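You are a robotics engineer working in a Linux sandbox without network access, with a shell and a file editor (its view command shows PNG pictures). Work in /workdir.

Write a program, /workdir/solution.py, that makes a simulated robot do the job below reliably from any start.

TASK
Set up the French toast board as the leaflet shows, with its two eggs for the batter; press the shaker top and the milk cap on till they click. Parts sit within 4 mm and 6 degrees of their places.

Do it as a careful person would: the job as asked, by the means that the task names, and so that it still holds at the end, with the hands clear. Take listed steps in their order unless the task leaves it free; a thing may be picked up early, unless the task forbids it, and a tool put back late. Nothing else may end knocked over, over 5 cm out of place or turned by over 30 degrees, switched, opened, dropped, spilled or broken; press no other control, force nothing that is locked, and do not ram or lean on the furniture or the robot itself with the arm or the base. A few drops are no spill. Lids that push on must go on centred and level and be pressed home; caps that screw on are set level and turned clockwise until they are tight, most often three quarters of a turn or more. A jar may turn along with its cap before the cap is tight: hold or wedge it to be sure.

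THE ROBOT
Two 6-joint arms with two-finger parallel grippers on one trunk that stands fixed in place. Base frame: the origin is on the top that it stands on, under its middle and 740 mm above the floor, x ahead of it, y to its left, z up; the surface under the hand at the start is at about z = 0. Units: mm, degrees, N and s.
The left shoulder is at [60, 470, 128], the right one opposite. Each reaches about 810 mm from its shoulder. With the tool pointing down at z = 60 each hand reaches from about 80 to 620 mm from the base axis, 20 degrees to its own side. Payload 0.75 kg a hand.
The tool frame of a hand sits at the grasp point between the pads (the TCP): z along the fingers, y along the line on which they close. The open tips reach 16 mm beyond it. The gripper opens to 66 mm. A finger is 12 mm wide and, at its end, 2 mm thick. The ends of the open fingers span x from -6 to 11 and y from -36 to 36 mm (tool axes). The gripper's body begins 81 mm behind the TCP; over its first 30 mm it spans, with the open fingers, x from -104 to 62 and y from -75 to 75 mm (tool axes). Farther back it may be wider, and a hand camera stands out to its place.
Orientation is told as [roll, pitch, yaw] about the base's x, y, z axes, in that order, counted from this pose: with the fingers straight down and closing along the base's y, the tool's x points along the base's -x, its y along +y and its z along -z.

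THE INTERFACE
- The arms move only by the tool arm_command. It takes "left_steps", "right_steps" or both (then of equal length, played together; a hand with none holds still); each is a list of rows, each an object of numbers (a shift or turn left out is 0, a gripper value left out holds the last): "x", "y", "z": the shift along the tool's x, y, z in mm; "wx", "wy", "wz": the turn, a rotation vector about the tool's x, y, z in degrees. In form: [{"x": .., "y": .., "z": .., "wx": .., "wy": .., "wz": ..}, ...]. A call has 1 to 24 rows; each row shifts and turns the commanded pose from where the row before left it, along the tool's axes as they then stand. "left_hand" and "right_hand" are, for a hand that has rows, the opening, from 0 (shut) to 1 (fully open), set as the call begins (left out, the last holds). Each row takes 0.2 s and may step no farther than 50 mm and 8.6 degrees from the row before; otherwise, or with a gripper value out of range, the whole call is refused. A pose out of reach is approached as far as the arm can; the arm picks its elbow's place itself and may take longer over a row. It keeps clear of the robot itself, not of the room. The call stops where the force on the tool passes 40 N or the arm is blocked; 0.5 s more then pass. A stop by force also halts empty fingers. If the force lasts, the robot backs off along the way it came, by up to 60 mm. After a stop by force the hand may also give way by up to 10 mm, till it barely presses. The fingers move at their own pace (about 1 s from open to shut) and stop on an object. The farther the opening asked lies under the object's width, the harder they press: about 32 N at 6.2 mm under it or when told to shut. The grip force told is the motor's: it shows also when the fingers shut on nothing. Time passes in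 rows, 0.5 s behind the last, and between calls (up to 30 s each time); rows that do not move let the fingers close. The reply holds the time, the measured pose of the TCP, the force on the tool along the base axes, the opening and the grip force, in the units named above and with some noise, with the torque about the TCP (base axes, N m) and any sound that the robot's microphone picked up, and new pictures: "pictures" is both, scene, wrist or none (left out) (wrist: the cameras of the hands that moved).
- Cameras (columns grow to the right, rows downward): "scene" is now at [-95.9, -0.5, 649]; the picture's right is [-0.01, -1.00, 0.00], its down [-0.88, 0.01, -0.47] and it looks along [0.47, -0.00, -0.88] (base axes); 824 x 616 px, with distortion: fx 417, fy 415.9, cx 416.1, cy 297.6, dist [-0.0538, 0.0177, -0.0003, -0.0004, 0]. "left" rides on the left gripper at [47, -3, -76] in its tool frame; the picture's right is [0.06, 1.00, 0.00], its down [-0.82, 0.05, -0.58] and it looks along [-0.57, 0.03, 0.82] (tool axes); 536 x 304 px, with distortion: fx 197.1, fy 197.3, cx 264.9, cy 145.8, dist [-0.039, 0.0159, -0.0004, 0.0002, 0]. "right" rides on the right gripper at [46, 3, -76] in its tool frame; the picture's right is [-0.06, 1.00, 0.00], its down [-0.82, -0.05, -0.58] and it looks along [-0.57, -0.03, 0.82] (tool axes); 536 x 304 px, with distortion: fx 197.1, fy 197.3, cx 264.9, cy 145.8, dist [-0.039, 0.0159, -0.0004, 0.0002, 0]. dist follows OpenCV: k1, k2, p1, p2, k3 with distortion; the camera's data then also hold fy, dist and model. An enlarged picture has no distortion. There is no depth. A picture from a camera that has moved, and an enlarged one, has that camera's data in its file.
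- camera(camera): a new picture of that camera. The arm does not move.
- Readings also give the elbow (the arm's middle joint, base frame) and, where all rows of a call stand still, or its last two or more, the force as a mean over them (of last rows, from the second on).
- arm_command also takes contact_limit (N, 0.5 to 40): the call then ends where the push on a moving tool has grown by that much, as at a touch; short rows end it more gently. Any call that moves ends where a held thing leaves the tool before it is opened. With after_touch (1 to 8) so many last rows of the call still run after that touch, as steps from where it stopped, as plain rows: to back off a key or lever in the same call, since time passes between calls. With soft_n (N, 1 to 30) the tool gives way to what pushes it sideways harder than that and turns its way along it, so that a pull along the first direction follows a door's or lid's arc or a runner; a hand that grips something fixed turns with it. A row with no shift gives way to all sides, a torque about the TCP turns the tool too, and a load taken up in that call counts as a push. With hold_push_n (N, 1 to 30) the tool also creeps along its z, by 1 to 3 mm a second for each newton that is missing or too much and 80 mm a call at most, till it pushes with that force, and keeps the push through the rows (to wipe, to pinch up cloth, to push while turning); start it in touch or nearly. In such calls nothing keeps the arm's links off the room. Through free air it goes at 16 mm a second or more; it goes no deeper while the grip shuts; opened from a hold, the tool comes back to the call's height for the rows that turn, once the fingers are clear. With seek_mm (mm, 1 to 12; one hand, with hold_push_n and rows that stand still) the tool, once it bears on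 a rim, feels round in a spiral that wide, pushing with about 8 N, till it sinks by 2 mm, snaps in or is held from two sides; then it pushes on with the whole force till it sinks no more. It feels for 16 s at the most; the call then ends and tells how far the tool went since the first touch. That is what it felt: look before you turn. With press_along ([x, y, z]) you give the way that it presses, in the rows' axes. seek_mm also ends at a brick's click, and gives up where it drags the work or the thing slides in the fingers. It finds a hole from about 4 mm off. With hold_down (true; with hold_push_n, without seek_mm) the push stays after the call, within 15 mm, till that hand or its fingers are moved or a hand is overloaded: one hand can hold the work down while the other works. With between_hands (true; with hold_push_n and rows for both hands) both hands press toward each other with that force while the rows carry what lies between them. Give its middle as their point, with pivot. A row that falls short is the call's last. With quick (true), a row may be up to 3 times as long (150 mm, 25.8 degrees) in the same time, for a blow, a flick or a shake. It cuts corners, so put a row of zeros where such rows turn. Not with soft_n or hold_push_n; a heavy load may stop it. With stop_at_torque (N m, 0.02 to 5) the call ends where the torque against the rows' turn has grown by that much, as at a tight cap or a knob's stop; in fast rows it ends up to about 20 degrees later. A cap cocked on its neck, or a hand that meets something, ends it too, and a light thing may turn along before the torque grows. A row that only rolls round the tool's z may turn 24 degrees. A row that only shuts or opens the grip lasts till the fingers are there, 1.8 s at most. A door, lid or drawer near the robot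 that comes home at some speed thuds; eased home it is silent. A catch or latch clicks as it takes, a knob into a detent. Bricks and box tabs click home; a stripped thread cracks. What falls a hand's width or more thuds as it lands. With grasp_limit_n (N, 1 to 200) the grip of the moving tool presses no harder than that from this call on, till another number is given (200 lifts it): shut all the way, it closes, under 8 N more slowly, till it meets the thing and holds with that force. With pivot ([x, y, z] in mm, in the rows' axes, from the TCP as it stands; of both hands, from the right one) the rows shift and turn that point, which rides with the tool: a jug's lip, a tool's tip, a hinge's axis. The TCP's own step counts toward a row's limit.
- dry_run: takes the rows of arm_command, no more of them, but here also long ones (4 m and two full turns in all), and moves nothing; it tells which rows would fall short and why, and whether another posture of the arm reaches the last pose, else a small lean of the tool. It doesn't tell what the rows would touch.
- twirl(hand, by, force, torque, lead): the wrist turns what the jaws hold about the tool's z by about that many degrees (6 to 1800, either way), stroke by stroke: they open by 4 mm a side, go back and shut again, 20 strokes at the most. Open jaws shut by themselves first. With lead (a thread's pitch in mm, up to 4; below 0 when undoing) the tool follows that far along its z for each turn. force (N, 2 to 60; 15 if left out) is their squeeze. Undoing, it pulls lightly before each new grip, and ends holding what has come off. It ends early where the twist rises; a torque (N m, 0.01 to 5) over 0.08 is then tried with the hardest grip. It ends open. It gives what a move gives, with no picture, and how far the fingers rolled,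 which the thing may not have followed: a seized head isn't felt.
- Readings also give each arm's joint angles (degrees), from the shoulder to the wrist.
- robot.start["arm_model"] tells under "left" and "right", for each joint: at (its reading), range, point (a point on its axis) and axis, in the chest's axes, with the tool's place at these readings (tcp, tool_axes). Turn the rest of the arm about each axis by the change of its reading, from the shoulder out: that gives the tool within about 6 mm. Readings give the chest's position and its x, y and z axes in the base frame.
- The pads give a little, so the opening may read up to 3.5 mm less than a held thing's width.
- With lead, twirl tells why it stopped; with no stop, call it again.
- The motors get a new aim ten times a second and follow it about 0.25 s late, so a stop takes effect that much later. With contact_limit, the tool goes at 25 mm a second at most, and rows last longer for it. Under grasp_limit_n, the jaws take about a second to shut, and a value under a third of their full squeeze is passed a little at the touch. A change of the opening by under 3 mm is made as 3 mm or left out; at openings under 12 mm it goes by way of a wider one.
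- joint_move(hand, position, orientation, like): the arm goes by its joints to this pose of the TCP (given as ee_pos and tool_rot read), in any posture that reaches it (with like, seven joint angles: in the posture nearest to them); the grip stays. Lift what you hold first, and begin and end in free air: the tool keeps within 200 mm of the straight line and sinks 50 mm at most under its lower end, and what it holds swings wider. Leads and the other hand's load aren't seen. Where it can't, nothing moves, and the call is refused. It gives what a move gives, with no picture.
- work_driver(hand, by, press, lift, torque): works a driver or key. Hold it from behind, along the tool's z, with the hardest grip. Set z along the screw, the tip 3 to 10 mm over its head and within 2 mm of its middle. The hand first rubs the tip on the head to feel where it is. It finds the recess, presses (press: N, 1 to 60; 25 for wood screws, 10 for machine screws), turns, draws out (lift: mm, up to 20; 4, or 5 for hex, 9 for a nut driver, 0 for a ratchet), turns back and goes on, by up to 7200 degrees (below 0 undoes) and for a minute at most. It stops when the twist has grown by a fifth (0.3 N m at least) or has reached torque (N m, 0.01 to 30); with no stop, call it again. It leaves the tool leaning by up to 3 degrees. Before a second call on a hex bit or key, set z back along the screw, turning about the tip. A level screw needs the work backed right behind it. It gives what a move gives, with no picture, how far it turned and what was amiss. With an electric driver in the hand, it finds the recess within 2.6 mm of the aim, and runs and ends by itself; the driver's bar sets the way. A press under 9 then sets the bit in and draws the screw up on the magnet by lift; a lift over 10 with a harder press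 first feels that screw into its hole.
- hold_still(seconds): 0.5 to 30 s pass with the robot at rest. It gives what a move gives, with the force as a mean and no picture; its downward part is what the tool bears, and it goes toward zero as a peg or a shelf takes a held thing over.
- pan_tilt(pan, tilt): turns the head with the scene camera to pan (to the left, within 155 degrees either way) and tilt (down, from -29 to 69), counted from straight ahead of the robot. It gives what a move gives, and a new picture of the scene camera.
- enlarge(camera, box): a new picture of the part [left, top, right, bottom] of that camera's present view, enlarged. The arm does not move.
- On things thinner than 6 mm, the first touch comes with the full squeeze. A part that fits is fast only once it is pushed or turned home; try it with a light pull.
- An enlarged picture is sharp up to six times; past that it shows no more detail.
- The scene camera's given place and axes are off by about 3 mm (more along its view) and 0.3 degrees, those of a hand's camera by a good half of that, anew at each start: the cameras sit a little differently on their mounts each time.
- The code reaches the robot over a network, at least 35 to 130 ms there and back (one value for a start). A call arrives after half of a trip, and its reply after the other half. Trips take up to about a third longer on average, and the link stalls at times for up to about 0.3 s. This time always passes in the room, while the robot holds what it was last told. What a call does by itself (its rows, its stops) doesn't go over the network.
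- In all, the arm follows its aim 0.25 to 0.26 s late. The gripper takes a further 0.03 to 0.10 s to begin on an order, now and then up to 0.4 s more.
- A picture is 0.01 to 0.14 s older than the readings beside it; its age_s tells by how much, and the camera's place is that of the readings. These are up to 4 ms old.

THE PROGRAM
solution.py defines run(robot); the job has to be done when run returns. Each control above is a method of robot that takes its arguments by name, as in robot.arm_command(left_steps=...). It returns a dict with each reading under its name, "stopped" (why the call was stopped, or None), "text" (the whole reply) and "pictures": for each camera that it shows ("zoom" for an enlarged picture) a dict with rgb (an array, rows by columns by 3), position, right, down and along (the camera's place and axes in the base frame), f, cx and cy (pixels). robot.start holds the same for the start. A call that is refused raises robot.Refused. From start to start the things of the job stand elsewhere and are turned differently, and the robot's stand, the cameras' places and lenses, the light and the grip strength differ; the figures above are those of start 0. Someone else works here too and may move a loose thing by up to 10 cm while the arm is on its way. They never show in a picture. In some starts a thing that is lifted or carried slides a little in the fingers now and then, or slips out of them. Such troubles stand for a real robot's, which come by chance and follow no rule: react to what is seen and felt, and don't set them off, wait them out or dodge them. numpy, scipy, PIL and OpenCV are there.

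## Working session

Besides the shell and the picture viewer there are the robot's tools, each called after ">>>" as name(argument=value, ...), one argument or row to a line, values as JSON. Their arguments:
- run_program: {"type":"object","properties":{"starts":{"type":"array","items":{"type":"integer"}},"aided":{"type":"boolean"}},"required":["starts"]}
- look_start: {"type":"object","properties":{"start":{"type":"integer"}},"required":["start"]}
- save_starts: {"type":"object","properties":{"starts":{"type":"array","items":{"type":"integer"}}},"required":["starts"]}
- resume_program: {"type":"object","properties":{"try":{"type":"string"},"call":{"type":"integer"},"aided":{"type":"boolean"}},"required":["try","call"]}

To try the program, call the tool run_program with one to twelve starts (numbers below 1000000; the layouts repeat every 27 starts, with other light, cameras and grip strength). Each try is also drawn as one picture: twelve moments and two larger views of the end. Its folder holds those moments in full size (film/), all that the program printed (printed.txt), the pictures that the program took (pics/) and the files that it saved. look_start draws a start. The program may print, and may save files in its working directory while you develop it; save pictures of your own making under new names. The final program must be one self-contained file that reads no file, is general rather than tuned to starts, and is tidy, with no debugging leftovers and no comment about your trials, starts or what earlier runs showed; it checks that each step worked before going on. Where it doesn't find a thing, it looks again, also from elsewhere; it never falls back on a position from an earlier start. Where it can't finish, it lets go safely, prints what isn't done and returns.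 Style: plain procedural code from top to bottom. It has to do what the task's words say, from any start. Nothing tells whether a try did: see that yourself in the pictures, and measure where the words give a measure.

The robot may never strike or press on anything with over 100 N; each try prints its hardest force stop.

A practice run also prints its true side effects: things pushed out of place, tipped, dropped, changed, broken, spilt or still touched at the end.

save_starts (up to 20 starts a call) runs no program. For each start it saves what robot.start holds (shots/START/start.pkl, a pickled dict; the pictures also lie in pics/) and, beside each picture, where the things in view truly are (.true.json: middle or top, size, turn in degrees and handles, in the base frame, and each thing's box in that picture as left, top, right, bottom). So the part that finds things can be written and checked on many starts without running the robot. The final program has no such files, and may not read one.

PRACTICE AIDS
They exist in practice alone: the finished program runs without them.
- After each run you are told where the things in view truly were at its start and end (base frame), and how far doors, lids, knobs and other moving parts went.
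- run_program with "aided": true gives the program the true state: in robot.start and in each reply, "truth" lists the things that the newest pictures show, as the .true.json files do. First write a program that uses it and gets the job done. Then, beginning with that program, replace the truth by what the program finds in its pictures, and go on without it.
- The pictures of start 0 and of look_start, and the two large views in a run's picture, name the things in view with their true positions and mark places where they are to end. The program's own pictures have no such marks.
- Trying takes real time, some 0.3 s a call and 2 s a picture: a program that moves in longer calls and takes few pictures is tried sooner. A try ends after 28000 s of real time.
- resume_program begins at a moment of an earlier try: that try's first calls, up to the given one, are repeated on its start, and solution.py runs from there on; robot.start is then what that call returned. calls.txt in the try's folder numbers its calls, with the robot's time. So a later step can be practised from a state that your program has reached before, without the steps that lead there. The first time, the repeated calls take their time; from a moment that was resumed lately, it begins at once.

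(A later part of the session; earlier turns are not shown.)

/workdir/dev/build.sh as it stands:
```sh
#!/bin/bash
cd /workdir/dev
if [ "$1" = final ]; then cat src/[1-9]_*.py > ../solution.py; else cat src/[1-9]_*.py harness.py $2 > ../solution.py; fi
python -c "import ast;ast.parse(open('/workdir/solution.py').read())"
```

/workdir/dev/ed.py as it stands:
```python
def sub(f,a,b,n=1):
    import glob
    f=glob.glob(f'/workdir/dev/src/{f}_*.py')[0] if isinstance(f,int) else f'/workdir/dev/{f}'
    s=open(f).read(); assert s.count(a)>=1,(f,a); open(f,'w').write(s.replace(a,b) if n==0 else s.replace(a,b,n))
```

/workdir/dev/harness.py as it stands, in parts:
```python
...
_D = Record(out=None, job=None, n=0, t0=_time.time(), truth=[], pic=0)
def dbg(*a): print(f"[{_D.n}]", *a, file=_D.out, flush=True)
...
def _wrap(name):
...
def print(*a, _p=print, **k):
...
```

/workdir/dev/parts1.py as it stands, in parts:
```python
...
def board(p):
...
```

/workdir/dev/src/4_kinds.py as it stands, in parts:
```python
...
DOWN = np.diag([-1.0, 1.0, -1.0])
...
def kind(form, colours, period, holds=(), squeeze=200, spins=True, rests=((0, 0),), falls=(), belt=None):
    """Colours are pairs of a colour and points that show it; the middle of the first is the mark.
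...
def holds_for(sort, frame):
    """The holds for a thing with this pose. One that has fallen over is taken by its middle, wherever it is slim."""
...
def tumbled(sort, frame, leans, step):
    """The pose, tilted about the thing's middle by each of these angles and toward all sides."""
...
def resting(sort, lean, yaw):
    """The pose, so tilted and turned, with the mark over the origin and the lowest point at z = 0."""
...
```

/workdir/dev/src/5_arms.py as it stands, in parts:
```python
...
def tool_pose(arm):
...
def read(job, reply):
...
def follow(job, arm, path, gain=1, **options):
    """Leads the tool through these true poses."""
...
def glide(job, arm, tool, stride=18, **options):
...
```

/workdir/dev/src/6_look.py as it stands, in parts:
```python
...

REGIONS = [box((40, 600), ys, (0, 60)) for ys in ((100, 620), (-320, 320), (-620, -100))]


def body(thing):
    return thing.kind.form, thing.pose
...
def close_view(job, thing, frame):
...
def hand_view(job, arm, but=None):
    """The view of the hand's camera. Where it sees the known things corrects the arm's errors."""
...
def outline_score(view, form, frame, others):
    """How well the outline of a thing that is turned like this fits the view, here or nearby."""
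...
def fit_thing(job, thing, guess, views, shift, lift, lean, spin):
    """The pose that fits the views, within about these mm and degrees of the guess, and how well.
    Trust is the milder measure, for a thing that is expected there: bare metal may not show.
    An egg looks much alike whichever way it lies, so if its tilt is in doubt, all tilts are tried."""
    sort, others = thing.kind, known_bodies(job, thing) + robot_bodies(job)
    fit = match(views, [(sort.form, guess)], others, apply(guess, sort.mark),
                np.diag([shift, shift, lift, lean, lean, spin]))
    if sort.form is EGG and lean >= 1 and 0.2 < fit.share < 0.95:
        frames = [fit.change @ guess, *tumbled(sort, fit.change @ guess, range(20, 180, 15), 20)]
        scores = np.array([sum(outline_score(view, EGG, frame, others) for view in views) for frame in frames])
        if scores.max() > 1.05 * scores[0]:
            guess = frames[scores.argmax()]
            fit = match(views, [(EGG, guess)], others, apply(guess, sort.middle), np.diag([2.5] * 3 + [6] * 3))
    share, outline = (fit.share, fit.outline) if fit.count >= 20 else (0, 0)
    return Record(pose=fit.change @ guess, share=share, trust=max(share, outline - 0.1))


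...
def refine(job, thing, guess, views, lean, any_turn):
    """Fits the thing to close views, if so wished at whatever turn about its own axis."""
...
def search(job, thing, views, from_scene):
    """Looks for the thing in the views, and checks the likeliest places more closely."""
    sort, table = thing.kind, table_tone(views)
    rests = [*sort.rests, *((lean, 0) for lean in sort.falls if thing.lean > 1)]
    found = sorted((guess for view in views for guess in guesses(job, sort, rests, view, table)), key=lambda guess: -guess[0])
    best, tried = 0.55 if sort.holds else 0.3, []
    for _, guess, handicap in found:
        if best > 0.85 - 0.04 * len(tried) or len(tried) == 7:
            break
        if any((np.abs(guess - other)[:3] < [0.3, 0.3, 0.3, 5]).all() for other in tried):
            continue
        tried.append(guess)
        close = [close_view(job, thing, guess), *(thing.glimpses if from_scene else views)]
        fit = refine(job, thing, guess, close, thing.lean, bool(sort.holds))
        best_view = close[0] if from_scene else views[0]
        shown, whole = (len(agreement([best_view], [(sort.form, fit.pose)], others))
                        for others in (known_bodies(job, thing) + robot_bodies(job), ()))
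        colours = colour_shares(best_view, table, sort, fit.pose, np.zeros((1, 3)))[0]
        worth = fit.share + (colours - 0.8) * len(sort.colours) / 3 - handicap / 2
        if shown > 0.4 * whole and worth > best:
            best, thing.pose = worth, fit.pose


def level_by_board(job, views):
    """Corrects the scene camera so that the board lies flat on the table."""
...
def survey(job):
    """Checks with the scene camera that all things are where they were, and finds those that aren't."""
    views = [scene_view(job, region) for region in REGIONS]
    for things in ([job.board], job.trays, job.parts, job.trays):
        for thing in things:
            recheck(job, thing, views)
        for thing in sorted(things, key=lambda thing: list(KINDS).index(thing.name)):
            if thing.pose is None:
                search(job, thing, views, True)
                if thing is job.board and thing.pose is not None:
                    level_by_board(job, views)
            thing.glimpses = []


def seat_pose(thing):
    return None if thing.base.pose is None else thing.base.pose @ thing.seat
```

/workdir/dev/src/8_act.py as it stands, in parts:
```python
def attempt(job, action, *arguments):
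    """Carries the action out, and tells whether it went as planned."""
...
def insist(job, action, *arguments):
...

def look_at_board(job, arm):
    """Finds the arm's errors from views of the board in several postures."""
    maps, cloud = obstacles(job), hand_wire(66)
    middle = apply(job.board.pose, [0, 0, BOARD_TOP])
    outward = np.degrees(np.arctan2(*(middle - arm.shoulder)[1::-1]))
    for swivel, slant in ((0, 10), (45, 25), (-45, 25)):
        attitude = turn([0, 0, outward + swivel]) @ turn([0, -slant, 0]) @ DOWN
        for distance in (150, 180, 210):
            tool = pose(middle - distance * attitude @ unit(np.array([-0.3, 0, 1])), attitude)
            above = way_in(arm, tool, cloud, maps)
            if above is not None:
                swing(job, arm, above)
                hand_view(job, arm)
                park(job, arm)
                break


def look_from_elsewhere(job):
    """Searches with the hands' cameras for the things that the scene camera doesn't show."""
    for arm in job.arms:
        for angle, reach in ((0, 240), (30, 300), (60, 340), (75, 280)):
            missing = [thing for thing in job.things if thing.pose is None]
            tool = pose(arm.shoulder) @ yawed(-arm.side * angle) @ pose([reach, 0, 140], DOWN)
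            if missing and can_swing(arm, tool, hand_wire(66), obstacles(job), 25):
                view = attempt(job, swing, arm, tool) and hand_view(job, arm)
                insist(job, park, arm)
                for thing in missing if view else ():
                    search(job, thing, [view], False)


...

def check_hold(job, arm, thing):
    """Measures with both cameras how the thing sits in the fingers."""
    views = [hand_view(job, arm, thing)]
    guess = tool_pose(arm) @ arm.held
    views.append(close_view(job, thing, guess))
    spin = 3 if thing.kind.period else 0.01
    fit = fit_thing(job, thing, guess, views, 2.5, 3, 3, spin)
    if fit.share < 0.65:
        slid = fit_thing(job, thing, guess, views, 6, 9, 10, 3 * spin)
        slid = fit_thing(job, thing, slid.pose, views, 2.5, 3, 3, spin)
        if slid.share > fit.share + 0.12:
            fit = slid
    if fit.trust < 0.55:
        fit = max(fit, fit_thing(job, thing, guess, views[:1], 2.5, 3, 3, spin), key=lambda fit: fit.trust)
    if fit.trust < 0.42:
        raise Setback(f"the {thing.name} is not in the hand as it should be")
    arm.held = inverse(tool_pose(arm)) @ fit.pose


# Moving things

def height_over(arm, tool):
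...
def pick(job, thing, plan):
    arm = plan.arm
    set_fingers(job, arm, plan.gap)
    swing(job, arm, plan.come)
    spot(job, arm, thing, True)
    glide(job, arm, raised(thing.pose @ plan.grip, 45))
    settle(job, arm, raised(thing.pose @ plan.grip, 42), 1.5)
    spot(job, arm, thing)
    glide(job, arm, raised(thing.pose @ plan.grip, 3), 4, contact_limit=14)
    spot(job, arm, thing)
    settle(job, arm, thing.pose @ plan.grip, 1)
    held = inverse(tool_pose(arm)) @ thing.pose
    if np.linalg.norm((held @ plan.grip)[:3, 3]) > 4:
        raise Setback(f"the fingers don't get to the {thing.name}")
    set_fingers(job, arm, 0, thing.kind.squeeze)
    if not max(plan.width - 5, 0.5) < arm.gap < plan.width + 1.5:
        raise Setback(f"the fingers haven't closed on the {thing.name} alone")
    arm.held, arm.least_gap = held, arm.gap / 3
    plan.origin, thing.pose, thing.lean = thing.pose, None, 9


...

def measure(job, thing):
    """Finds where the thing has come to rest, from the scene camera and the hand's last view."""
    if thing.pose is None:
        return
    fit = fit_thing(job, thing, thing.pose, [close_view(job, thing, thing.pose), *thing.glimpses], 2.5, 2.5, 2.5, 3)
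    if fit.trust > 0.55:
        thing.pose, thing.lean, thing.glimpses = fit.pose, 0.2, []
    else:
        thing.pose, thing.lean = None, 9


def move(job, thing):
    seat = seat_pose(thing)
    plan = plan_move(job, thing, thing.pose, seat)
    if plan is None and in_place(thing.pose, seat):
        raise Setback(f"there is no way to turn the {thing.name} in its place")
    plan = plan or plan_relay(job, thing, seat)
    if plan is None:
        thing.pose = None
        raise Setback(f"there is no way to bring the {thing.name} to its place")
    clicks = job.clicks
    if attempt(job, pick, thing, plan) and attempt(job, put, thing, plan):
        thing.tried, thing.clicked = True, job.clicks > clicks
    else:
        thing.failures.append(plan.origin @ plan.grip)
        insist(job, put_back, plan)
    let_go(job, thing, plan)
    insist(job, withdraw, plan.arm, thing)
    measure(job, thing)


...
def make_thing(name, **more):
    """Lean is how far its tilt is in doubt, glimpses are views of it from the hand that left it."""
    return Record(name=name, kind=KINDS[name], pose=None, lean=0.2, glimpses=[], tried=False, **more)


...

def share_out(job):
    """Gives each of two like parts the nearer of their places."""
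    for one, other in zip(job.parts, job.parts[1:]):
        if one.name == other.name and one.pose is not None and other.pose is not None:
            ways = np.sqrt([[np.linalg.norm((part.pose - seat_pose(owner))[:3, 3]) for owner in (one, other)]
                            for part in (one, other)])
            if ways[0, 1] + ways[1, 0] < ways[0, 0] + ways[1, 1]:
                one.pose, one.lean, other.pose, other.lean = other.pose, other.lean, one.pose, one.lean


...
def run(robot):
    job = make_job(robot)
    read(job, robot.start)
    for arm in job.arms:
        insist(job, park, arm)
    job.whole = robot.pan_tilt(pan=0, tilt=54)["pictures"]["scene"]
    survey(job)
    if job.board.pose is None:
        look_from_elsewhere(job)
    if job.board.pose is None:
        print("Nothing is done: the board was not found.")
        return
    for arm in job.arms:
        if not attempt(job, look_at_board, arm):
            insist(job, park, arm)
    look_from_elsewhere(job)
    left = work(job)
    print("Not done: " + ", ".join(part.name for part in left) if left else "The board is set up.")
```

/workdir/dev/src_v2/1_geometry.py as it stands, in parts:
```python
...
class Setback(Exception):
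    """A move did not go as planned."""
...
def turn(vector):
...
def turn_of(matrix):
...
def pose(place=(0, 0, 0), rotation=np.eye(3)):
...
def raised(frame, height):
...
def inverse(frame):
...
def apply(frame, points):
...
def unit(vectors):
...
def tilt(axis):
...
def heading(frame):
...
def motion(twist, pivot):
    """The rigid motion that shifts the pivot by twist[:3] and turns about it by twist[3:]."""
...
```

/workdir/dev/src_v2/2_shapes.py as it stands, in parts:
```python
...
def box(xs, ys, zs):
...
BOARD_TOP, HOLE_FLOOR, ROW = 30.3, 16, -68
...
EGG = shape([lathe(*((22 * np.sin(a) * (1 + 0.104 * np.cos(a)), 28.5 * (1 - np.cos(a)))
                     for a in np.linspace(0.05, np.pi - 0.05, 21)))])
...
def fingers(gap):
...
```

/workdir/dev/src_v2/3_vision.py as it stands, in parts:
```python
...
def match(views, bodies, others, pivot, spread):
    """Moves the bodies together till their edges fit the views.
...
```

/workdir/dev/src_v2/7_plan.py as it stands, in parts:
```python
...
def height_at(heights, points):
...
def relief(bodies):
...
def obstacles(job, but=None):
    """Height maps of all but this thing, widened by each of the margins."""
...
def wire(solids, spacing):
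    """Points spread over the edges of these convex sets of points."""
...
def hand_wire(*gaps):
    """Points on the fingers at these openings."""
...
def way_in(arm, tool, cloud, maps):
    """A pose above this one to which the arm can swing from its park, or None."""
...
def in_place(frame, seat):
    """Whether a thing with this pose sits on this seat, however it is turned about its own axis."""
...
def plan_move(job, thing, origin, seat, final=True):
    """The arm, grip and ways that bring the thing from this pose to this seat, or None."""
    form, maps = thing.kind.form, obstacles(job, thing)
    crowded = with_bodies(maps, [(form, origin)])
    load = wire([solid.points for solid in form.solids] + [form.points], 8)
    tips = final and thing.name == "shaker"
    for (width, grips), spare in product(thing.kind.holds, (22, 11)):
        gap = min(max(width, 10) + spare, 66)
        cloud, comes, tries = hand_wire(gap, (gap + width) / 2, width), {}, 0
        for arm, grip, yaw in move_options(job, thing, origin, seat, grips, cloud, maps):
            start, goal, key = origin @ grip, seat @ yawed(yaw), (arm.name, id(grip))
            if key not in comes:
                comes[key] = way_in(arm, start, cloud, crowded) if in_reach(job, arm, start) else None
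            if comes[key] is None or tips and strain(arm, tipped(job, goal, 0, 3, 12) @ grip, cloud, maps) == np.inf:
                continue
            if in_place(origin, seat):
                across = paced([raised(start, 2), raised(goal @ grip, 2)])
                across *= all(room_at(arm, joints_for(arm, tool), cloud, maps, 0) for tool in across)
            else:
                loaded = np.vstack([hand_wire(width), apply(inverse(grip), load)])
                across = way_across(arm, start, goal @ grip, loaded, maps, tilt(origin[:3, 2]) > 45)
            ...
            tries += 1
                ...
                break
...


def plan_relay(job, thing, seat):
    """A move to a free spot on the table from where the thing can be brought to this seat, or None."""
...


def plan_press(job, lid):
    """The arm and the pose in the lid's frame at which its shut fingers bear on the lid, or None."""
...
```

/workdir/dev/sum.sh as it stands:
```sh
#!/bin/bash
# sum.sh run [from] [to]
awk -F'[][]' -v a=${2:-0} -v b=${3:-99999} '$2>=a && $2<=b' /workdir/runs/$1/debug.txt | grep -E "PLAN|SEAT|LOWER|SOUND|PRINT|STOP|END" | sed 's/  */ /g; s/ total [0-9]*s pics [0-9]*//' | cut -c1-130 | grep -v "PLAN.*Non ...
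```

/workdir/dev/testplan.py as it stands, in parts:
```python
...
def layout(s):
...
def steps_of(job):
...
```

View /workdir/dev/a.png

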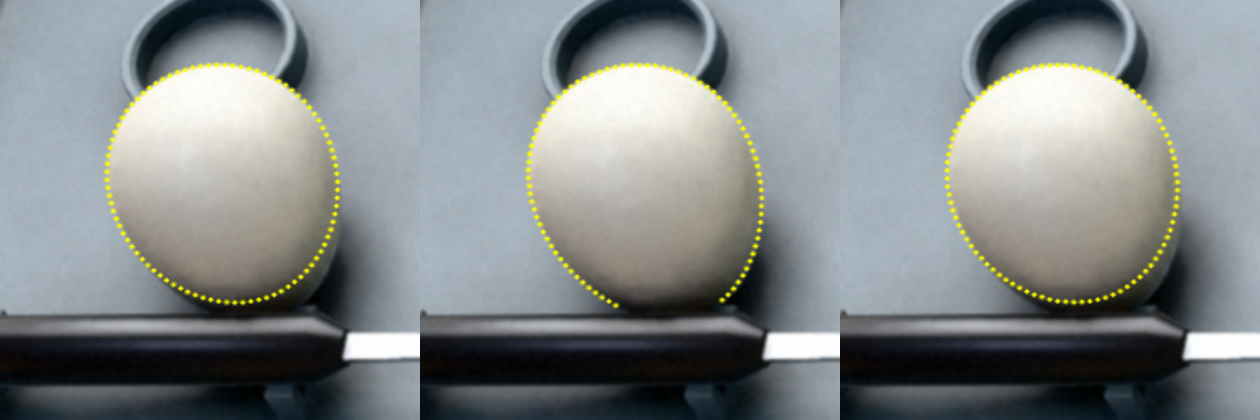

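```bash
cd /workdir/dev; cat > e.py <<'E'
from ed import sub
sub(6,'''    if sort.form is EGG and lean >= 1 and 0.2 < fit.share < 0.95:
        frames = [fit.change @ guess, *tumbled(sort, fit.change @ guess, range(20, 180, 15), 20)]
        scores = np.array([sum(outline_score(view, EGG, frame, others) for view in views) for frame in frames])
        if scores.max() > 1.05 * scores[0]:
            guess = frames[scores.argmax()]
            fit = match(views, [(EGG, guess)], others, apply(guess, sort.middle), np.diag([2.5] * 3 + [6] * 3))
''','''    if sort.form is EGG and lean >= 1 and 0.2 < fit.share < 0.95:
        frames = sorted(tumbled(sort, fit.change @ guess, range(20, 180, 15), 20),
                        key=lambda frame: -sum(outline_score(view, EGG, frame, others) for view in views))
        fits = [match(views, [(EGG, frame)], others, apply(frame, sort.middle), np.diag([2.5] * 3 + [6] * 3))
                for frame in frames[:6]]
        best = np.argmax([other.share for other in fits])
        if fits[best].share > fit.share + 0.08:
            fit, guess = fits[best], frames[best]
''')
sub(6,'''                search(job, thing, views, True)
                if thing is job.board and thing.pose is not None:
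                    level_by_board(job, views)
            thing.glimpses = []
''','''                search(job, thing, views, True)
                if thing is job.board and thing.pose is not None:
                    level_by_board(job, views)
            if thing.pose is None and thing.seen and thing.kind.holds and thing.lean < ANY_LEAN:
                thing.lean = ANY_LEAN
                search(job, thing, views, True)
            thing.seen, thing.glimpses = thing.seen or thing.pose is not None, []
''')
sub(6,'''(0, 60)) for ys in ((100, 620), (-320, 320), (-620, -100))]
''','''(0, 60)) for ys in ((100, 620), (-320, 320), (-620, -100))]
# How far a thing's tilt is in doubt, once it is measured and after it may have fallen
KNOWN_LEAN, ANY_LEAN = 0.2, 9
''')
sub(6,"for lean in sort.falls if thing.lean > 1)]","for lean in sort.falls if thing.lean == ANY_LEAN)]")
sub(8,"thing.pose, None, 9","thing.pose, None, ANY_LEAN")
sub(8,"thing.pose, thing.lean = None, 9","thing.pose, thing.lean = None, ANY_LEAN")
sub(8,"fit.pose, 0.2, []","fit.pose, KNOWN_LEAN, []")
sub(8,"lean=0.2, glimpses=[], tried=False","lean=KNOWN_LEAN, glimpses=[], seen=False, tried=False")

# plan
sub(7,"product(thing.kind.holds, (22, 11))","product(holds_for(thing.kind, origin), (22, 11))")
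s=open('src/7_plan.py').read()
a=s.index('def plan_relay('); b=s.index('def plan_press')
s=s[:a]+'''def relay_spots(job, thing, seat):
    """Poses at which the thing can be left for a new grip: an egg askew in its hole, others on the table."""
    sort, heights = thing.kind, obstacles(job, thing)[-1]
    if sort.form is EGG:
        return tumbled(sort, seat, (30, 60, 90, 120), 45)
    best = []
    for lean in (sort.rests[0][0], *sort.falls * (tilt(thing.pose[:3, 2]) > 45)):
        spots = [pose(spot) @ resting(sort, lean, yaw) for spot in box(range(140, 470, 40), range(-200, 201, 40), (0,))
                 for yaw in (range(0, 360, 45) if lean else (heading(seat),))]
        spots = [spot for spot in spots if not height_at(heights, apply(spot, sort.form.points)).any()]
        best += sorted(spots, key=lambda spot: np.linalg.norm(apply(spot, sort.mark) - [250, 0, 0]))[:40]
    return best


def plan_relay(job, thing, seat):
    """A move to a spot from where the thing can be brought to this seat, or None."""
    for spot in relay_spots(job, thing, seat):
        plan = plan_move(job, thing, thing.pose, spot, False)
        if plan and plan_move(job, thing, plan.goal, seat):
            return plan
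    return None


'''+s[b:]
s=s.replace("*sort.falls * (tilt(thing.pose[:3, 2]) > 45))","*(sort.falls if tilt(thing.pose[:3, 2]) > 45 else ()))")
open('src/7_plan.py','w').write(s)

# act
s=open('src/8_act.py').read()
a=s.index('def look_at_board('); b=s.index('def look_from_elsewhere')
s=s[:a]+'''def look_at(job, arm, point, swivel, slant, distances, but=None):
    """The hand's view of this point from above, or None if the arm can't get there. It ends parked."""
    maps, cloud = obstacles(job), hand_wire(66)
    outward = np.degrees(np.arctan2(*(point - arm.shoulder)[1::-1]))
    attitude = turn([0, 0, outward + swivel]) @ turn([0, -slant, 0]) @ DOWN
    for distance in distances:
        above = way_in(arm, pose(point - distance * attitude @ unit(np.array([-0.3, 0, 1])), attitude), cloud, maps)
        if above is not None:
            view = hand_view(job, arm, but) if attempt(job, swing, arm, above) else None
            insist(job, park, arm)
            return view
    return None


def look_at_board(job, arm):
    """Finds the arm's errors from views of the board in several postures."""
    for swivel, slant in ((0, 10), (45, 25), (-45, 25)):
        look_at(job, arm, apply(job.board.pose, [0, 0, BOARD_TOP]), swivel, slant, (150, 180, 210))


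def measure(job, thing):
    """Finds where the thing has come to rest, from the scene camera and the hands' last views."""
    if thing.pose is None:
        return
    fit = fit_thing(job, thing, thing.pose, [close_view(job, thing, thing.pose), *thing.glimpses], 2.5, 2.5, 2.5, 3)
    if fit.trust > 0.55:
        thing.pose, thing.lean, thing.glimpses = fit.pose, KNOWN_LEAN, []
    else:
        thing.pose, thing.lean = None, ANY_LEAN


def look_closer(job, thing):
    """Makes sure how a thing lies that may have fallen, with the nearer hand's camera."""
    middle = apply(thing.pose, thing.kind.middle)
    for arm in sorted(job.arms, key=lambda arm: np.linalg.norm(middle - arm.shoulder)):
        view = look_at(job, arm, middle, 0, 15, (60, 110), thing)
        if view:
            views = [view, close_view(job, thing, thing.pose)]
            fit = refine(job, thing, thing.pose, views, ANY_LEAN, False)
            thing.pose, thing.lean = (fit.pose, KNOWN_LEAN) if fit.trust > 0.55 else (None, ANY_LEAN)
            return


'''+s[b:]
a=s.rindex('def measure('); b=s.index('def move(')
s=s[:a]+s[b:]
s=s.replace('''        if not attempt(job, look_at_board, arm):
            insist(job, park, arm)
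''','''        look_at_board(job, arm)
''')
s=s.replace('''        share_out(job)
        todo =''','''        for part in job.parts:
            if part.pose is not None and part.lean == ANY_LEAN:
                look_closer(job, part)
        share_out(job)
        todo =''')
s=s.replace('''        raise Setback(f"the {thing.name} is not in the hand as it should be")
    arm.held = inverse(tool_pose(arm)) @ fit.pose
''','''        raise Setback(f"the {thing.name} is not in the hand as it should be")
    before, arm.held = arm.held, inverse(tool_pose(arm)) @ fit.pose
    rolled = inverse(before) @ arm.held
    if thing.kind.form is EGG and tilt(rolled[:3, 2]) > 12:
        plan.goal = plan.goal @ motion(np.r_[0, 0, 0, turn_of(rolled)], thing.kind.middle)
''').replace('''def check_hold(job, arm, thing):
    """Measures with both cameras how the thing sits in the fingers."""
''','''def check_hold(job, thing, plan):
    """Measures with both cameras how the thing sits in the fingers. An egg that has rolled
    there is to go in as it is, and is righted afterwards."""
    arm = plan.arm
''').replace("check_hold(job, arm, thing)","check_hold(job, thing, plan)")
open('src/8_act.py','w').write(s)
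E
python e.py; python t.py; sed -n '/^def work/,$p' src/8_act.py
```

```text
[('egg', array([300., 311.,  38.]), 9), ('egg', array([365., 253.,   5.]), 0.2)]
0.9693832427189865 144.17391892995474 [-0.54 -0.22 -0.81]
0.978666924936821 143.647500739115 [-0.55 -0.23 -0.81]
0.9789567210756135 139.2305327338649 [-0.6  -0.25 -0.76]
def work(job):
    """Takes the steps in their order, each till it is done; gives the parts that aren't."""
    while True:
        for part in job.parts:
            if part.pose is not None and part.lean == ANY_LEAN:
                look_closer(job, part)
        share_out(job)
        todo = [part for part in job.parts if not is_done(job, part)]
        if not todo or todo[0].attempts == 8:
            return todo
        part = todo[0]
        if part.pose is None or seat_pose(part) is None or job.board.pose is None:
            survey(job)
            look_from_elsewhere(job)
        else:
            attempt(job, press if is_seated(part) else move, part)
            survey(job)
        part.attempts += 1


def run(robot):
    job = make_job(robot)
    read(job, robot.start)
    for arm in job.arms:
        insist(job, park, arm)
    job.whole = robot.pan_tilt(pan=0, tilt=54)["pictures"]["scene"]
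    survey(job)
    if job.board.pose is None:
        look_from_elsewhere(job)
    if job.board.pose is None:
        print("Nothing is done: the board was not found.")
        return
    for arm in job.arms:
        look_at_board(job, arm)
    look_from_elsewhere(job)
    left = work(job)
    print("Not done: " + ", ".join(part.name for part in left) if left else "The board is set up.")
```

```bash
cd /workdir/dev; cat > testfall.py <<'E'
exec(open('/workdir/dev/testplan.py').read().split("if __name__")[0])
rng=np.random.default_rng(int(sys.argv[2]))
for s in eval(sys.argv[1]):
    job=layout(s); line=[]
    for k,(t,p) in enumerate(steps_of(job)):
        if t.kind.falls and k!=3:
            t0=time.time(); others=[o for o in job.things if o is not t]
            ground=relief([body(o) for o in others if not o.kind.holds]); allh=relief([body(o) for o in others])
            while True:
                c=t.pose[:3,3]+(p-t.pose)[:3,3]*rng.uniform(0,0.5)+[*rng.normal(size=2)*40,0]; c[2]=0
                f=pose(c)@resting(t.kind,rng.choice([66,111]) if t.name=='egg' else 90,rng.uniform(0,360))
                P=apply(f,wire([x.points for x in t.kind.form.solids],8)); h=height_at(allh,P); z=height_at(ground,apply(f,t.kind.middle))
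                if z<5 and (h<=P[:,2]+z+0.1).all(): break
            t.pose=raised(f,z); res=f'{t.name[:4]}{c[:2].round()}'
            for rep in range(3):
                pl=plan_move(job,t,t.pose,p); final=pl is not None
                pl=pl or plan_relay(job,t,p)
                if pl is None: res+=' NONE'; break
                res+=f" {'' if final else 'R'+str(round(tilt(pl.goal[:3,2])))}{pl.arm.name[0]}{tilt(-(t.pose@pl.grip)[:3,2]):.0f}/{tilt(-(pl.goal@pl.grip)[:3,2]):.0f}"
                t.pose=pl.goal
                if final: break
            line.append(res+f' {time.time()-t0:.0f}s')
        t.pose=p
    print(s,' | '.join(line),flush=True)
E
(timeout 560 python testfall.py "range(0,27,2)" 1 > p0.txt 2>&1 &); timeout 560 python testfall.py "range(1,27,2)" 2 > p1.txt 2>&1; sleep 5; cat p0.txt p1.txt | sed 's/  */ /g'
```

```text
0 egg[396. 345.] R30l60/50 l10/40 9s | milk[ 322. -196.] r40/50 1s | shak[ 360. -354.] R0r40/50 r22/22 2s | vani[ 271. -210.] R0r40/50 r12/12 3s
2 egg[412. 341.] l40/71 1s | milk[ 319. -256.] r50/40 0s | shak[ 333. -273.] r60/30 0s | vani[ 283. -387.] R0r40/50 l0/0 4s
4 egg[284. 313.] R30l50/45 l20/10 11s | milk[ 275. -153.] r50/40 1s | shak[ 396. -129.] r30/60 0s | vani[ 319. -231.] r40/50 1s
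6 egg[327. 357.] R30l40/41 l10/40 4s | milk[ 311. -244.] r20/70 1s | shak[ 337. -286.] r40/50 0s | vani[ 347. -392.] r40/50 0s
8 egg[330. 320.] l40/71 1s | milk[ 372. -360.] r10/80 1s | shak[ 322. -370.] r60/30 0s | vani[ 404. -392.] r40/50 1s
10 egg[356. 293.] l30/36 1s | milk[ 408. -318.] r10/80 1s | shak[ 365. -308.] R90r0/0 l20/70 7s | vani[ 388. -373.] r50/40 1s
12 egg[363. 433.] l40/71 1s | milk[ 349. -117.] r20/70 0s | shak[ 418. -302.] R90r10/10 r60/30 17s | vani[ 239. -145.] l30/60 1s
14 egg[335. 301.] l10/56 1s | milk[ 344. -269.] r50/40 2s | shak[ 360. -361.] r40/50 0s | vani[ 306. -345.] r50/40 1s
16 egg[240. 253.] l10/56 1s | milk[ 310. -115.] r50/40 1s | shak[ 335. -209.] r40/50 0s | vani[ 423. -201.] r50/40 0s
18 egg[302. 332.] R30l20/61 r10/40 9s | milk[374. -65.] R0r20/70 l12/12 3s | shak[ 308. -296.] NONE 8s | vani[ 349. -294.] R0r40/50 l12/12 3s
20 egg[316. 111.] l30/36 1s | milk[ 336. -291.] r50/40 1s | shak[ 414. -393.] r30/60 0s | vani[ 335. -398.] r60/30 1s
22 egg[383. 326.] R30l30/51 l10/40 5s | milk[ 322. -251.] r30/60 1s | shak[ 324. -273.] r30/60 0s | vani[ 306. -327.] r50/40 1s
24 egg[329. 483.] R60l10/67 l10/50 13s | milk[ 399. -212.] r30/60 1s | shak[ 334. -294.] r30/60 0s | vani[ 444. -337.] r50/40 0s
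1 egg[338. 267.] l40/26 1s | milk[ 345. -264.] r30/60 2s | shak[ 370. -362.] R90r20/20 r10/80 8s | vani[ 352. -296.] r50/40 1s
3 egg[334. 321.] l40/71 1s | milk[ 431. -304.] r50/40 2s | shak[ 373. -393.] R0r20/70 r0/0 3s | vani[ 386. -390.] r50/40 1s
5 egg[410. 317.] l60/51 1s | milk[ 351. -203.] r40/50 1s | shak[ 319. -367.] R0r30/60 r22/22 2s | vani[ 319. -434.] R0r40/50 r12/12 4s
7 egg[328. 261.] R30l30/12 r0/30 5s | milk[ 357. -261.] r50/40 1s | shak[ 394. -208.] r30/60 0s | vani[ 392. -420.] r40/50 1s
9 egg[450. 271.] l20/46 1s | milk[ 416. -336.] r40/50 1s | shak[ 326. -333.] r30/60 0s | vani[ 341. -326.] r50/40 1s
11 egg[315. 345.] l40/71 1s | milk[ 339. -345.] R90r20/20 l60/30 5s | shak[ 290. -224.] NONE 7s | vani[ 248. -444.] r40/50 1s
13 egg[334. 407.] l10/56 1s | milk[ 327. -238.] NONE 12s | shak[ 387. -307.] R90r0/0 l20/70 7s | vani[ 329. -337.] r50/40 1s
15 egg[339. 184.] R30l30/59 l0/30 5s | milk[ 447. -225.] r20/70 1s | shak[ 290. -238.] R90r10/10 l50/40 9s | vani[ 379. -328.] r50/40 1s
17 egg[323. 263.] R30l30/52 l10/20 4s | milk[ 276. -251.] r40/50 4s | shak[ 318. -284.] NONE 10s | vani[ 352. -332.] r50/40 1s
19 egg[320. 418.] R30l20/61 l10/40 5s | milk[ 232. -162.] r20/70 0s | shak[ 260. -288.] NONE 3s | vani[ 267. -212.] r50/40 1s
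21 egg[306. 229.] l40/71 1s | milk[ 335. -282.] R90r10/10 r40/50 6s | shak[ 329. -303.] r40/50 0s | vani[ 337. -390.] r50/40 1s
23 egg[385. 314.] l60/51 1s | milk[ 445. -306.] r40/50 1s | shak[ 324. -308.] r30/60 0s | vani[ 320. -313.] r50/40 1s
25 egg[438. 395.] l30/36 1s | milk[ 404. -245.] r50/40 1s | shak[ 291. -130.] R0r40/50 l22/22 2s | vani[ 333. -302.] r50/40 1s
```

```bash
cd /workdir/dev; cat > x_drop.py <<'E'

_DROPS = {}
@_wrap('run')
def _(g, robot):
    rng = _D.rng = np.random.default_rng(int(abs(robot.start['left_ee_pos'][0] * 10 + robot.start['right_ee_pos'][1] * 1000)))
    names = eval(open('/workdir/dev/drop.txt').read())
    for k in rng.choice(len(names), min(3, len(names)), replace=False): _DROPS[names[k]] = rng.uniform(0.12, 0.6), rng.choice([0, 22])
    g(robot)
@_wrap('put')
def _(g, job, thing, plan):
    if thing.name not in _DROPS or in_place(plan.origin, plan.goal) or robot_resumed(job): return g(job, thing, plan)
    share, lean = _DROPS.pop(thing.name); arm = plan.arm; k = max(int(share * len(plan.across)), 2)
    glide(job, arm, plan.across[0], 10); follow(job, arm, plan.across[1:k])
    rest = plan.across[k:k + 3]
    if lean and thing.kind.belt is not None or lean and thing.name == 'shaker':
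        t = tool_pose(arm); t = motion(np.r_[0, 0, 0, t[:3, 1] * lean * _D.rng.choice([-1, 1])], t[:3, 3]); glide(job, arm, t @ tool_pose(arm), 10); rest = [tool_pose(arm)] * 3
    dbg('PRINT DROP', thing.name, share, lean, (tool_pose(arm) @ arm.held)[:3, 3].round())
    arm.held = None
    follow(job, arm, rest, **{arm.name + '_hand': min(arm.gap + 14, 66) / 66})
    raise Setback('dropped on purpose')
def robot_resumed(job): return job.robot.start['time'] > 0
E
echo "['egg','milk','shaker','vanilla']" > drop.txt; ./build.sh dev x_drop.py; timeout 500 python testplan.py "range(0,27,5)" | cut -c1-200
```

```text
0 -172 tub:l18^47 tub:r16^47 egg:l0^46 egg:l0^46 milk:r32^110 cap:r32^143 shak:r22^110 top:r22^111 vani:r12^111 fork:l54/38^132 8
5 178 tub:r15^64 tub:l16^47 egg:l12^46 egg:l0^46 milk:r22^110 cap:r22^143 shak:r22^110 top:r32^111 vani:r12^110 fork:l40/52^85 7
10 -95 tub:l15^47 tub:r15^47 egg:l0^47 egg:l12^54 milk:r22^46 cap:r22^146 shak:r0^46 top:r0^114 vani:r0^88 fork:l40/52^85 fork:r12/12^32 8
15 -158 tub:l15^47 tub:r14^107 egg:l12^46 egg:l12^46 milk:r0^110 cap:r12^146 shak:r0^110 top:r0^114 vani:r0^110 fork:l40/52!^94 fork:r0/0^32 9
20 0 tub:r15^79 tub:l18^47 egg:l22^106 egg:l22!^109 milk:r0^47 cap:r12^149 shak:r0^47 top:r32^111 vani:r0^47 RELAY[305.  80.]l fork:r15/75^108 fork:r22/22^32 14
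25 172 tub:r15^68 tub:l18^47 egg:l12^46 egg:l0^46 milk:r32^110 cap:l22^146 shak:r32^110 top:r22^113 vani:r22^110 fork:l38/52^85 9
```

>>> run_program(
  starts=[52,34,47,60,66,72],
  aided=true,
)

```text
start 52: the program ran to its end; ended at 1109 s after 932 calls; force stops 0; side effects: none; picture: runs/025_start52/film.png
truly, at the start (base frame, mm): station board middle [298.0, 35.0, 36.0], turned 172.0 degrees; dipping tub middle [472.0, 404.0, 42.0], turned -90.0 degrees; dipping tub middle [506.0, -352.0, 42.0], turned -104.0 degrees; white egg middle [359.0, 449.0, 32.0], turned -90.0 degrees; white egg middle [359.0, 359.0, 32.0], turned -90.0 degrees; small milk bottle middle [408.0, -257.0, 59.0], turned -104.0 degrees; square cinnamon shaker middle [390.0, -329.0, 44.0], turned -104.0 degrees; vanilla bottle middle [374.0, -395.0, 49.0], turned -104.0 degrees; beating fork middle [280.0, 403.0, 18.0], turned -180.0 degrees; milk bottle cap middle [121.0, -180.0, 6.0], turned -119.0 degrees; shaker top middle [193.0, -343.0, 8.0], turned 57.0 degrees; milk and spice tray middle [421.0, -331.0, 6.0], turned -104.0 degrees; french toast board leaflet middle [630.0, 40.0, 133.0], turned -90.0 degrees; egg tray middle [384.0, 404.0, 8.0], turned -90.0 degrees
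truly, at the end (base frame, mm): station board middle [298.0, 35.0, 36.0], turned 172.0 degrees; dipping tub middle [197.0, 3.0, 54.0], turned 172.0 degrees; dipping tub middle [386.0, -22.0, 54.0], turned -8.0 degrees; white egg middle [470.0, 81.0, 44.0], turned -127.0 degrees; white egg middle [406.0, 90.0, 44.0], turned -98.0 degrees; small milk bottle middle [328.0, 99.0, 71.0], turned -8.0 degrees; square cinnamon shaker middle [254.0, 109.0, 56.0], turned -7.0 degrees; vanilla bottle middle [191.0, 118.0, 61.0], turned -13.0 degrees; beating fork middle [136.0, 124.0, 118.0], turned -9.0 degrees; milk bottle cap middle [328.0, 99.0, 123.0], turned -83.0 degrees; shaker top middle [254.0, 109.0, 91.0], turned -175.0 degrees; egg tray middle [384.0, 404.0, 8.0], turned -90.0 degrees; milk and spice tray middle [421.0, -331.0, 6.0], turned -104.0 degrees
Setback: dropped on purpose
Setback: dropped on purpose
Setback: dropped on purpose
Setback: the right hand has lost its hold
Setback: the vanilla doesn't go in
The board is set up.

start 34: the program ran to its end; ended at 1716 s after 1415 calls; force stops 0; side effects: none; picture: runs/025_start34/film.png
truly, at the start (base frame, mm): station board middle [282.0, 6.0, 36.0], turned -4.0 degrees; dipping tub middle [470.0, 355.0, 42.0], turned -87.0 degrees; dipping tub middle [460.0, -376.0, 42.0], turned -92.0 degrees; white egg middle [355.0, 394.0, 32.0], turned -87.0 degrees; white egg middle [360.0, 304.0, 32.0], turned -87.0 degrees; small milk bottle middle [344.0, -305.0, 59.0], turned -92.0 degrees; square cinnamon shaker middle [341.0, -378.0, 44.0], turned -92.0 degrees; vanilla bottle middle [340.0, -446.0, 49.0], turned -92.0 degrees; beating fork middle [279.0, 345.0, 18.0],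 turned -177.0 degrees; milk bottle cap middle [268.0, -345.0, 10.0], turned 164.0 degrees; shaker top middle [157.0, -293.0, 8.0], turned -158.0 degrees; french toast board leaflet middle [628.0, -2.0, 133.0], turned -88.0 degrees; milk and spice tray middle [372.0, -373.0, 6.0], turned -92.0 degrees; egg tray middle [383.0, 350.0, 8.0], turned -87.0 degrees
truly, at the end (base frame, mm): station board middle [282.0, 6.0, 36.0], turned -4.0 degrees; dipping tub middle [380.0, 45.0, 54.0], turned 174.0 degrees; dipping tub middle [190.0, 57.0, 54.0], turned -2.0 degrees; white egg middle [113.0, -50.0, 44.0], turned -143.0 degrees; white egg middle [178.0, -54.0, 44.0], turned -150.0 degrees; small milk bottle middle [255.0, -61.0, 71.0], turned -3.0 degrees; square cinnamon shaker middle [331.0, -65.0, 56.0], turned -94.0 degrees; vanilla bottle middle [395.0, -69.0, 61.0], turned -3.0 degrees; beating fork middle [449.0, -74.0, 118.0], turned -76.0 degrees; milk bottle cap middle [255.0, -61.0, 123.0], turned 176.0 degrees; shaker top middle [331.0, -65.0, 91.0], turned -176.0 degrees; yellow napkin middle [136.0, 749.0, 24.0], its own corners [[103.0, 779.0, 1.0], [124.0, 631.0, 5.0], [165.0, 775.0, 59.0], [144.0, 873.0, -11.0]], 22% lying open; milk and spice tray middle [372.0, -373.0, 6.0], turned -92.0 degrees; egg tray middle [382.0, 350.0, 8.0], turned -87.0 degrees
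Setback: dropped on purpose
Setback: dropped on purpose
Setback: dropped on purpose
Setback: the fork is not where it was
Not done: fork

start 47: the program ran to its end; ended at 1136 s after 1142 calls; force stops 0; side effects: none; picture: runs/025_start47/film.png
truly, at the start (base frame, mm): station board middle [310.0, -93.0, 36.0], turned 0.0 degrees; dipping tub middle [473.0, 302.0, 42.0], turned -89.0 degrees; dipping tub middle [494.0, -431.0, 42.0], turned -98.0 degrees; white egg middle [360.0, 346.0, 32.0], turned -89.0 degrees; white egg middle [361.0, 256.0, 32.0], turned -89.0 degrees; small milk bottle middle [386.0, -347.0, 59.0], turned -98.0 degrees; square cinnamon shaker middle [376.0, -421.0, 44.0], turned -98.0 degrees; vanilla bottle middle [367.0, -488.0, 49.0], turned -98.0 degrees; beating fork middle [281.0, 300.0, 18.0], turned -179.0 degrees; milk bottle cap middle [173.0, -332.0, 6.0], turned 2.0 degrees; shaker top middle [79.0, -336.0, 8.0], turned 46.0 degrees; milk and spice tray middle [406.0, -419.0, 6.0], turned -98.0 degrees; egg tray middle [385.0, 301.0, 8.0], turned -89.0 degrees; french toast board leaflet middle [630.0, -60.0, 133.0], turned -90.0 degrees
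truly, at the end (base frame, mm): station board middle [310.0, -93.0, 36.0], turned 0.0 degrees; dipping tub middle [406.0, -49.0, 54.0], turned -180.0 degrees; dipping tub middle [215.0, -47.0, 54.0], turned 0.0 degrees; white egg middle [146.0, -162.0, 44.0], turned -120.0 degrees; white egg middle [210.0, -160.0, 44.0], turned -105.0 degrees; small milk bottle middle [288.0, -161.0, 71.0], turned 0.0 degrees; square cinnamon shaker middle [367.0, -224.0, 41.0], turned -90.0 degrees; vanilla bottle middle [367.0, -488.0, 49.0], turned -98.0 degrees; beating fork middle [282.0, 300.0, 18.0], turned -179.0 degrees; milk bottle cap middle [288.0, -161.0, 123.0], turned 30.0 degrees; shaker top middle [79.0, -336.0, 8.0], turned 46.0 degrees; yellow napkin middle [136.0, 699.0, 24.0], its own corners [[103.0, 729.0, 1.0], [124.0, 581.0, 5.0], [165.0, 725.0, 59.0], [144.0, 823.0, -11.0]], 22% lying open; milk and spice tray middle [406.0, -419.0, 6.0], turned -98.0 degrees; egg tray middle [385.0, 301.0, 8.0], turned -89.0 degrees
Setback: dropped on purpose
Setback: dropped on purpose
Not done: shaker, top, vanilla, fork

start 60: the program ran to its end; ended at 951 s after 842 calls; force stops 0; side effects: none; picture: runs/025_start60/film.png
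truly, at the start (base frame, mm): station board middle [330.0, 51.0, 36.0], turned -89.0 degrees; dipping tub middle [443.0, 397.0, 42.0], turned -99.0 degrees; dipping tub middle [476.0, -327.0, 42.0], turned -85.0 degrees; white egg middle [338.0, 459.0, 32.0], turned -99.0 degrees; white egg middle [324.0, 370.0, 32.0], turned -99.0 degrees; small milk bottle middle [353.0, -270.0, 59.0], turned -85.0 degrees; square cinnamon shaker middle [359.0, -344.0, 44.0], turned -85.0 degrees; vanilla bottle middle [366.0, -412.0, 49.0], turned -85.0 degrees; beating fork middle [253.0, 426.0, 18.0], turned 171.0 degrees; milk bottle cap middle [85.0, -249.0, 6.0], turned 171.0 degrees; shaker top middle [163.0, -247.0, 8.0], turned -28.0 degrees; milk and spice tray middle [389.0, -335.0, 6.0], turned -85.0 degrees; french toast board leaflet middle [631.0, 35.0, 133.0], turned -91.0 degrees; egg tray middle [356.0, 410.0, 8.0], turned -99.0 degrees
truly, at the end (base frame, mm): station board middle [330.0, 51.0, 36.0], turned -89.0 degrees; dipping tub middle [374.0, 147.0, 54.0], turned -88.0 degrees; dipping tub middle [378.0, -43.0, 54.0], turned -89.0 degrees; white egg middle [260.0, 148.0, 44.0], turned -157.0 degrees; white egg middle [260.0, 215.0, 44.0], turned -57.0 degrees; small milk bottle middle [262.0, 71.0, 71.0], turned -85.0 degrees; square cinnamon shaker middle [264.0, -5.0, 56.0], turned 1.0 degrees; vanilla bottle middle [265.0, -69.0, 61.0], turned 91.0 degrees; beating fork middle [266.0, -124.0, 118.0], turned -89.0 degrees; milk bottle cap middle [262.0, 71.0, 123.0], turned 63.0 degrees; shaker top middle [264.0, -5.0, 91.0], turned -34.0 degrees; egg tray middle [356.0, 410.0, 8.0], turned -99.0 degrees; yellow napkin middle [136.0, 799.0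, 24.0], its own corners [[103.0, 829.0, 1.0], [124.0, 681.0, 5.0], [165.0, 825.0, 59.0], [144.0, 923.0, -11.0]], 22% lying open; milk and spice tray middle [389.0, -335.0, 6.0], turned -85.0 degrees
Setback: dropped on purpose
Setback: the right hand has lost its hold
Setback: dropped on purpose
The board is set up.

start 66: the program ran to its end; ended at 1018 s after 856 calls; force stops 0; side effects: none; picture: runs/025_start66/film.png
truly, at the start (base frame, mm): station board middle [288.0, 56.0, 36.0], turned -155.0 degrees; dipping tub middle [431.0, 408.0, 42.0], turned -98.0 degrees; dipping tub middle [484.0, -306.0, 42.0], turned -84.0 degrees; white egg middle [326.0, 468.0, 32.0], turned -98.0 degrees; white egg middle [313.0, 379.0, 32.0], turned -98.0 degrees; small milk bottle middle [359.0, -251.0, 59.0], turned -84.0 degrees; square cinnamon shaker middle [367.0, -324.0, 44.0], turned -84.0 degrees; vanilla bottle middle [375.0, -392.0, 49.0], turned -84.0 degrees; beating fork middle [241.0, 435.0, 18.0], turned 172.0 degrees; milk bottle cap middle [91.0, -309.0, 6.0], turned -87.0 degrees; shaker top middle [119.0, -224.0, 8.0], turned -6.0 degrees; milk and spice tray middle [396.0, -315.0, 6.0], turned -84.0 degrees; french toast board leaflet middle [632.0, 81.0, 133.0], turned -89.0 degrees; egg tray middle [344.0, 420.0, 8.0], turned -98.0 degrees
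truly, at the end (base frame, mm): station board middle [288.0, 56.0, 36.0], turned -155.0 degrees; dipping tub middle [393.0, 55.0, 54.0], turned -154.0 degrees; dipping tub middle [220.0, -24.0, 54.0], turned 26.0 degrees; white egg middle [409.0, 187.0, 44.0], turned -112.0 degrees; white egg middle [350.0, 160.0, 44.0], turned -132.0 degrees; small milk bottle middle [279.0, 127.0, 71.0], turned 26.0 degrees; square cinnamon shaker middle [211.0, 95.0, 56.0], turned -65.0 degrees; vanilla bottle middle [153.0, 68.0, 61.0], turned 24.0 degrees; beating fork middle [102.0, 47.0, 118.0], turned 25.0 degrees; milk bottle cap middle [279.0, 127.0, 123.0], turned 9.0 degrees; shaker top middle [211.0, 95.0, 91.0], turned -40.0 degrees; egg tray middle [344.0, 420.0, 8.0], turned -98.0 degrees; yellow napkin middle [136.0, 799.0, 24.0], its own corners [[103.0, 829.0, 1.0], [124.0, 681.0, 5.0], [165.0, 825.0, 59.0], [144.0, 923.0, -11.0]], 22% lying open; milk and spice tray middle [396.0, -315.0, 6.0], turned -84.0 degrees
Setback: dropped on purpose
Setback: dropped on purpose
Setback: dropped on purpose
The board is set up.

start 72: the program ran to its end; ended at 862 s after 799 calls; force stops 0; side effects: none; picture: runs/025_start72/film.png
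truly, at the start (base frame, mm): station board middle [217.0, 86.0, 36.0], turned 96.0 degrees; dipping tub middle [417.0, 479.0, 42.0], turned -86.0 degrees; dipping tub middle [443.0, -271.0, 42.0], turned -84.0 degrees; white egg middle [301.0, 515.0, 32.0], turned -86.0 degrees; white egg middle [308.0, 426.0, 32.0], turned -86.0 degrees; small milk bottle middle [318.0, -216.0, 59.0], turned -84.0 degrees; square cinnamon shaker middle [326.0, -290.0, 44.0], turned -84.0 degrees; vanilla bottle middle [333.0, -357.0, 49.0], turned -84.0 degrees; beating fork middle [225.0, 464.0, 18.0], turned -176.0 degrees; milk bottle cap middle [134.0, -314.0, 6.0], turned -117.0 degrees; shaker top middle [91.0, -187.0, 8.0], turned -54.0 degrees; egg tray middle [329.0, 473.0, 8.0], turned -86.0 degrees; french toast board leaflet middle [585.0, 79.0, 133.0], turned -88.0 degrees; milk and spice tray middle [355.0, -281.0, 6.0], turned -84.0 degrees
truly, at the end (base frame, mm): station board middle [217.0, 86.0, 36.0], turned 96.0 degrees; dipping tub middle [162.0, 177.0, 54.0], turned -84.0 degrees; dipping tub middle [183.0, -12.0, 54.0], turned -84.0 degrees; white egg middle [303.0, -70.0, 44.0], turned -174.0 degrees; white egg middle [296.0, -6.0, 44.0], turned -124.0 degrees; small milk bottle middle [287.0, 72.0, 71.0], turned -85.0 degrees; square cinnamon shaker middle [279.0, 147.0, 56.0], turned -83.0 degrees; vanilla bottle middle [273.0, 211.0, 61.0], turned -87.0 degrees; beating fork middle [267.0, 264.0, 118.0], turned -84.0 degrees; milk bottle cap middle [287.0, 72.0, 123.0], turned -20.0 degrees; shaker top middle [279.0, 147.0, 91.0], turned -31.0 degrees; egg tray middle [329.0, 473.0, 8.0], turned -86.0 degrees; milk and spice tray middle [355.0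, -281.0, 6.0], turned -84.0 degrees; yellow napkin middle [86.0, 849.0, 24.0], its own corners [[53.0, 879.0, 1.0], [74.0, 731.0, 5.0], [115.0, 875.0, 59.0], [94.0, 973.0, -11.0]], 22% lying open
truly, parts that move: window handle turns from 0 (shut) to 90 (open) degrees: 0 at the start, 0 to 0 on the way, 0 at the end
Setback: dropped on purpose
Setback: dropped on purpose
Setback: dropped on purpose
The board is set up.
```

```bash
cd /workdir/dev; ./sum.sh 025_start34 600 | cut -c1-120| tail -42; echo; ./sum.sh 025_start47 400 | head
```

```text
[630] LOWER 1.5
[640] SEAT top [ 0.1 -0. 1.5 0.6 0.4 -15.2] True False
[655] LOWER -1.2
[665] SOUND snap F [-0.5, 0.1, -0.4] [-2.0, -4.4, 24.1]
[676] SEAT top [ -0.2 -0.3 -0.4 0.5 0.3 -15.4] True True
[678] PLAN vanilla right gap 44 tilt 12 q [ 11. -8. 127. -11. 63. 94.] -> [51. 29. 72. -5. 70. 43.] 2.6s
[695] PRINT DROP vanilla 0.20801365809644295 22 [ 352. -456. 34.]
[696] PRINT Setback: dropped on purpose
[713] PLAN vanilla right gap 44 tilt 11 q [ 8. -8. 127. -9. 57. 69.] -> [51. 28. 74. -2. 68. 26.] 2.4s
[753] LOWER -0.0
[763] SEAT vanilla [ 1.7 0.8 0.2 1.7 0.7 -179.8] True False
[765] PLAN fork left gap 36.6 tilt 28 q [ 43. 6. 131. -26. 66. -32.] -> [ 41. 57. 43. 59. 67. -89.] 1.2s
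[771] PRINT Setback: the fork is not where it was
[784] PLAN fork left gap 36.6 tilt 28 q [ 42. 7. 129. -24. 67. -35.] -> [ 41. 57. 43. 59. 67. -89.] 1.7s
[829] LOWER 14.0
[1415] PRINT Not done: fork
[1415] END 2463s pics 634

[405] LOWER -0.4
[412] SOUND snap F [0.0, 0.7, 0.2] [0.0, -0.9, 16.3]
[422] SEAT cap [ 0.5 -0.1 0.2 -0.3 -0.2 -150. ] True True
[424] PLAN shaker right gap 56 tilt 0 q [ 8. -0. 118. 0. 63. 0.] -> [45. 18. 90. 0. 72. 29.] 1.4s
[440] PRINT DROP shaker 0.5894249313153417 0 [ 369. -266. 35.]
[441] PRINT Setback: dropped on purpose
[1142] PRINT Not done: shaker, top, vanilla, fork
[1142] END 1784s pics 595
```

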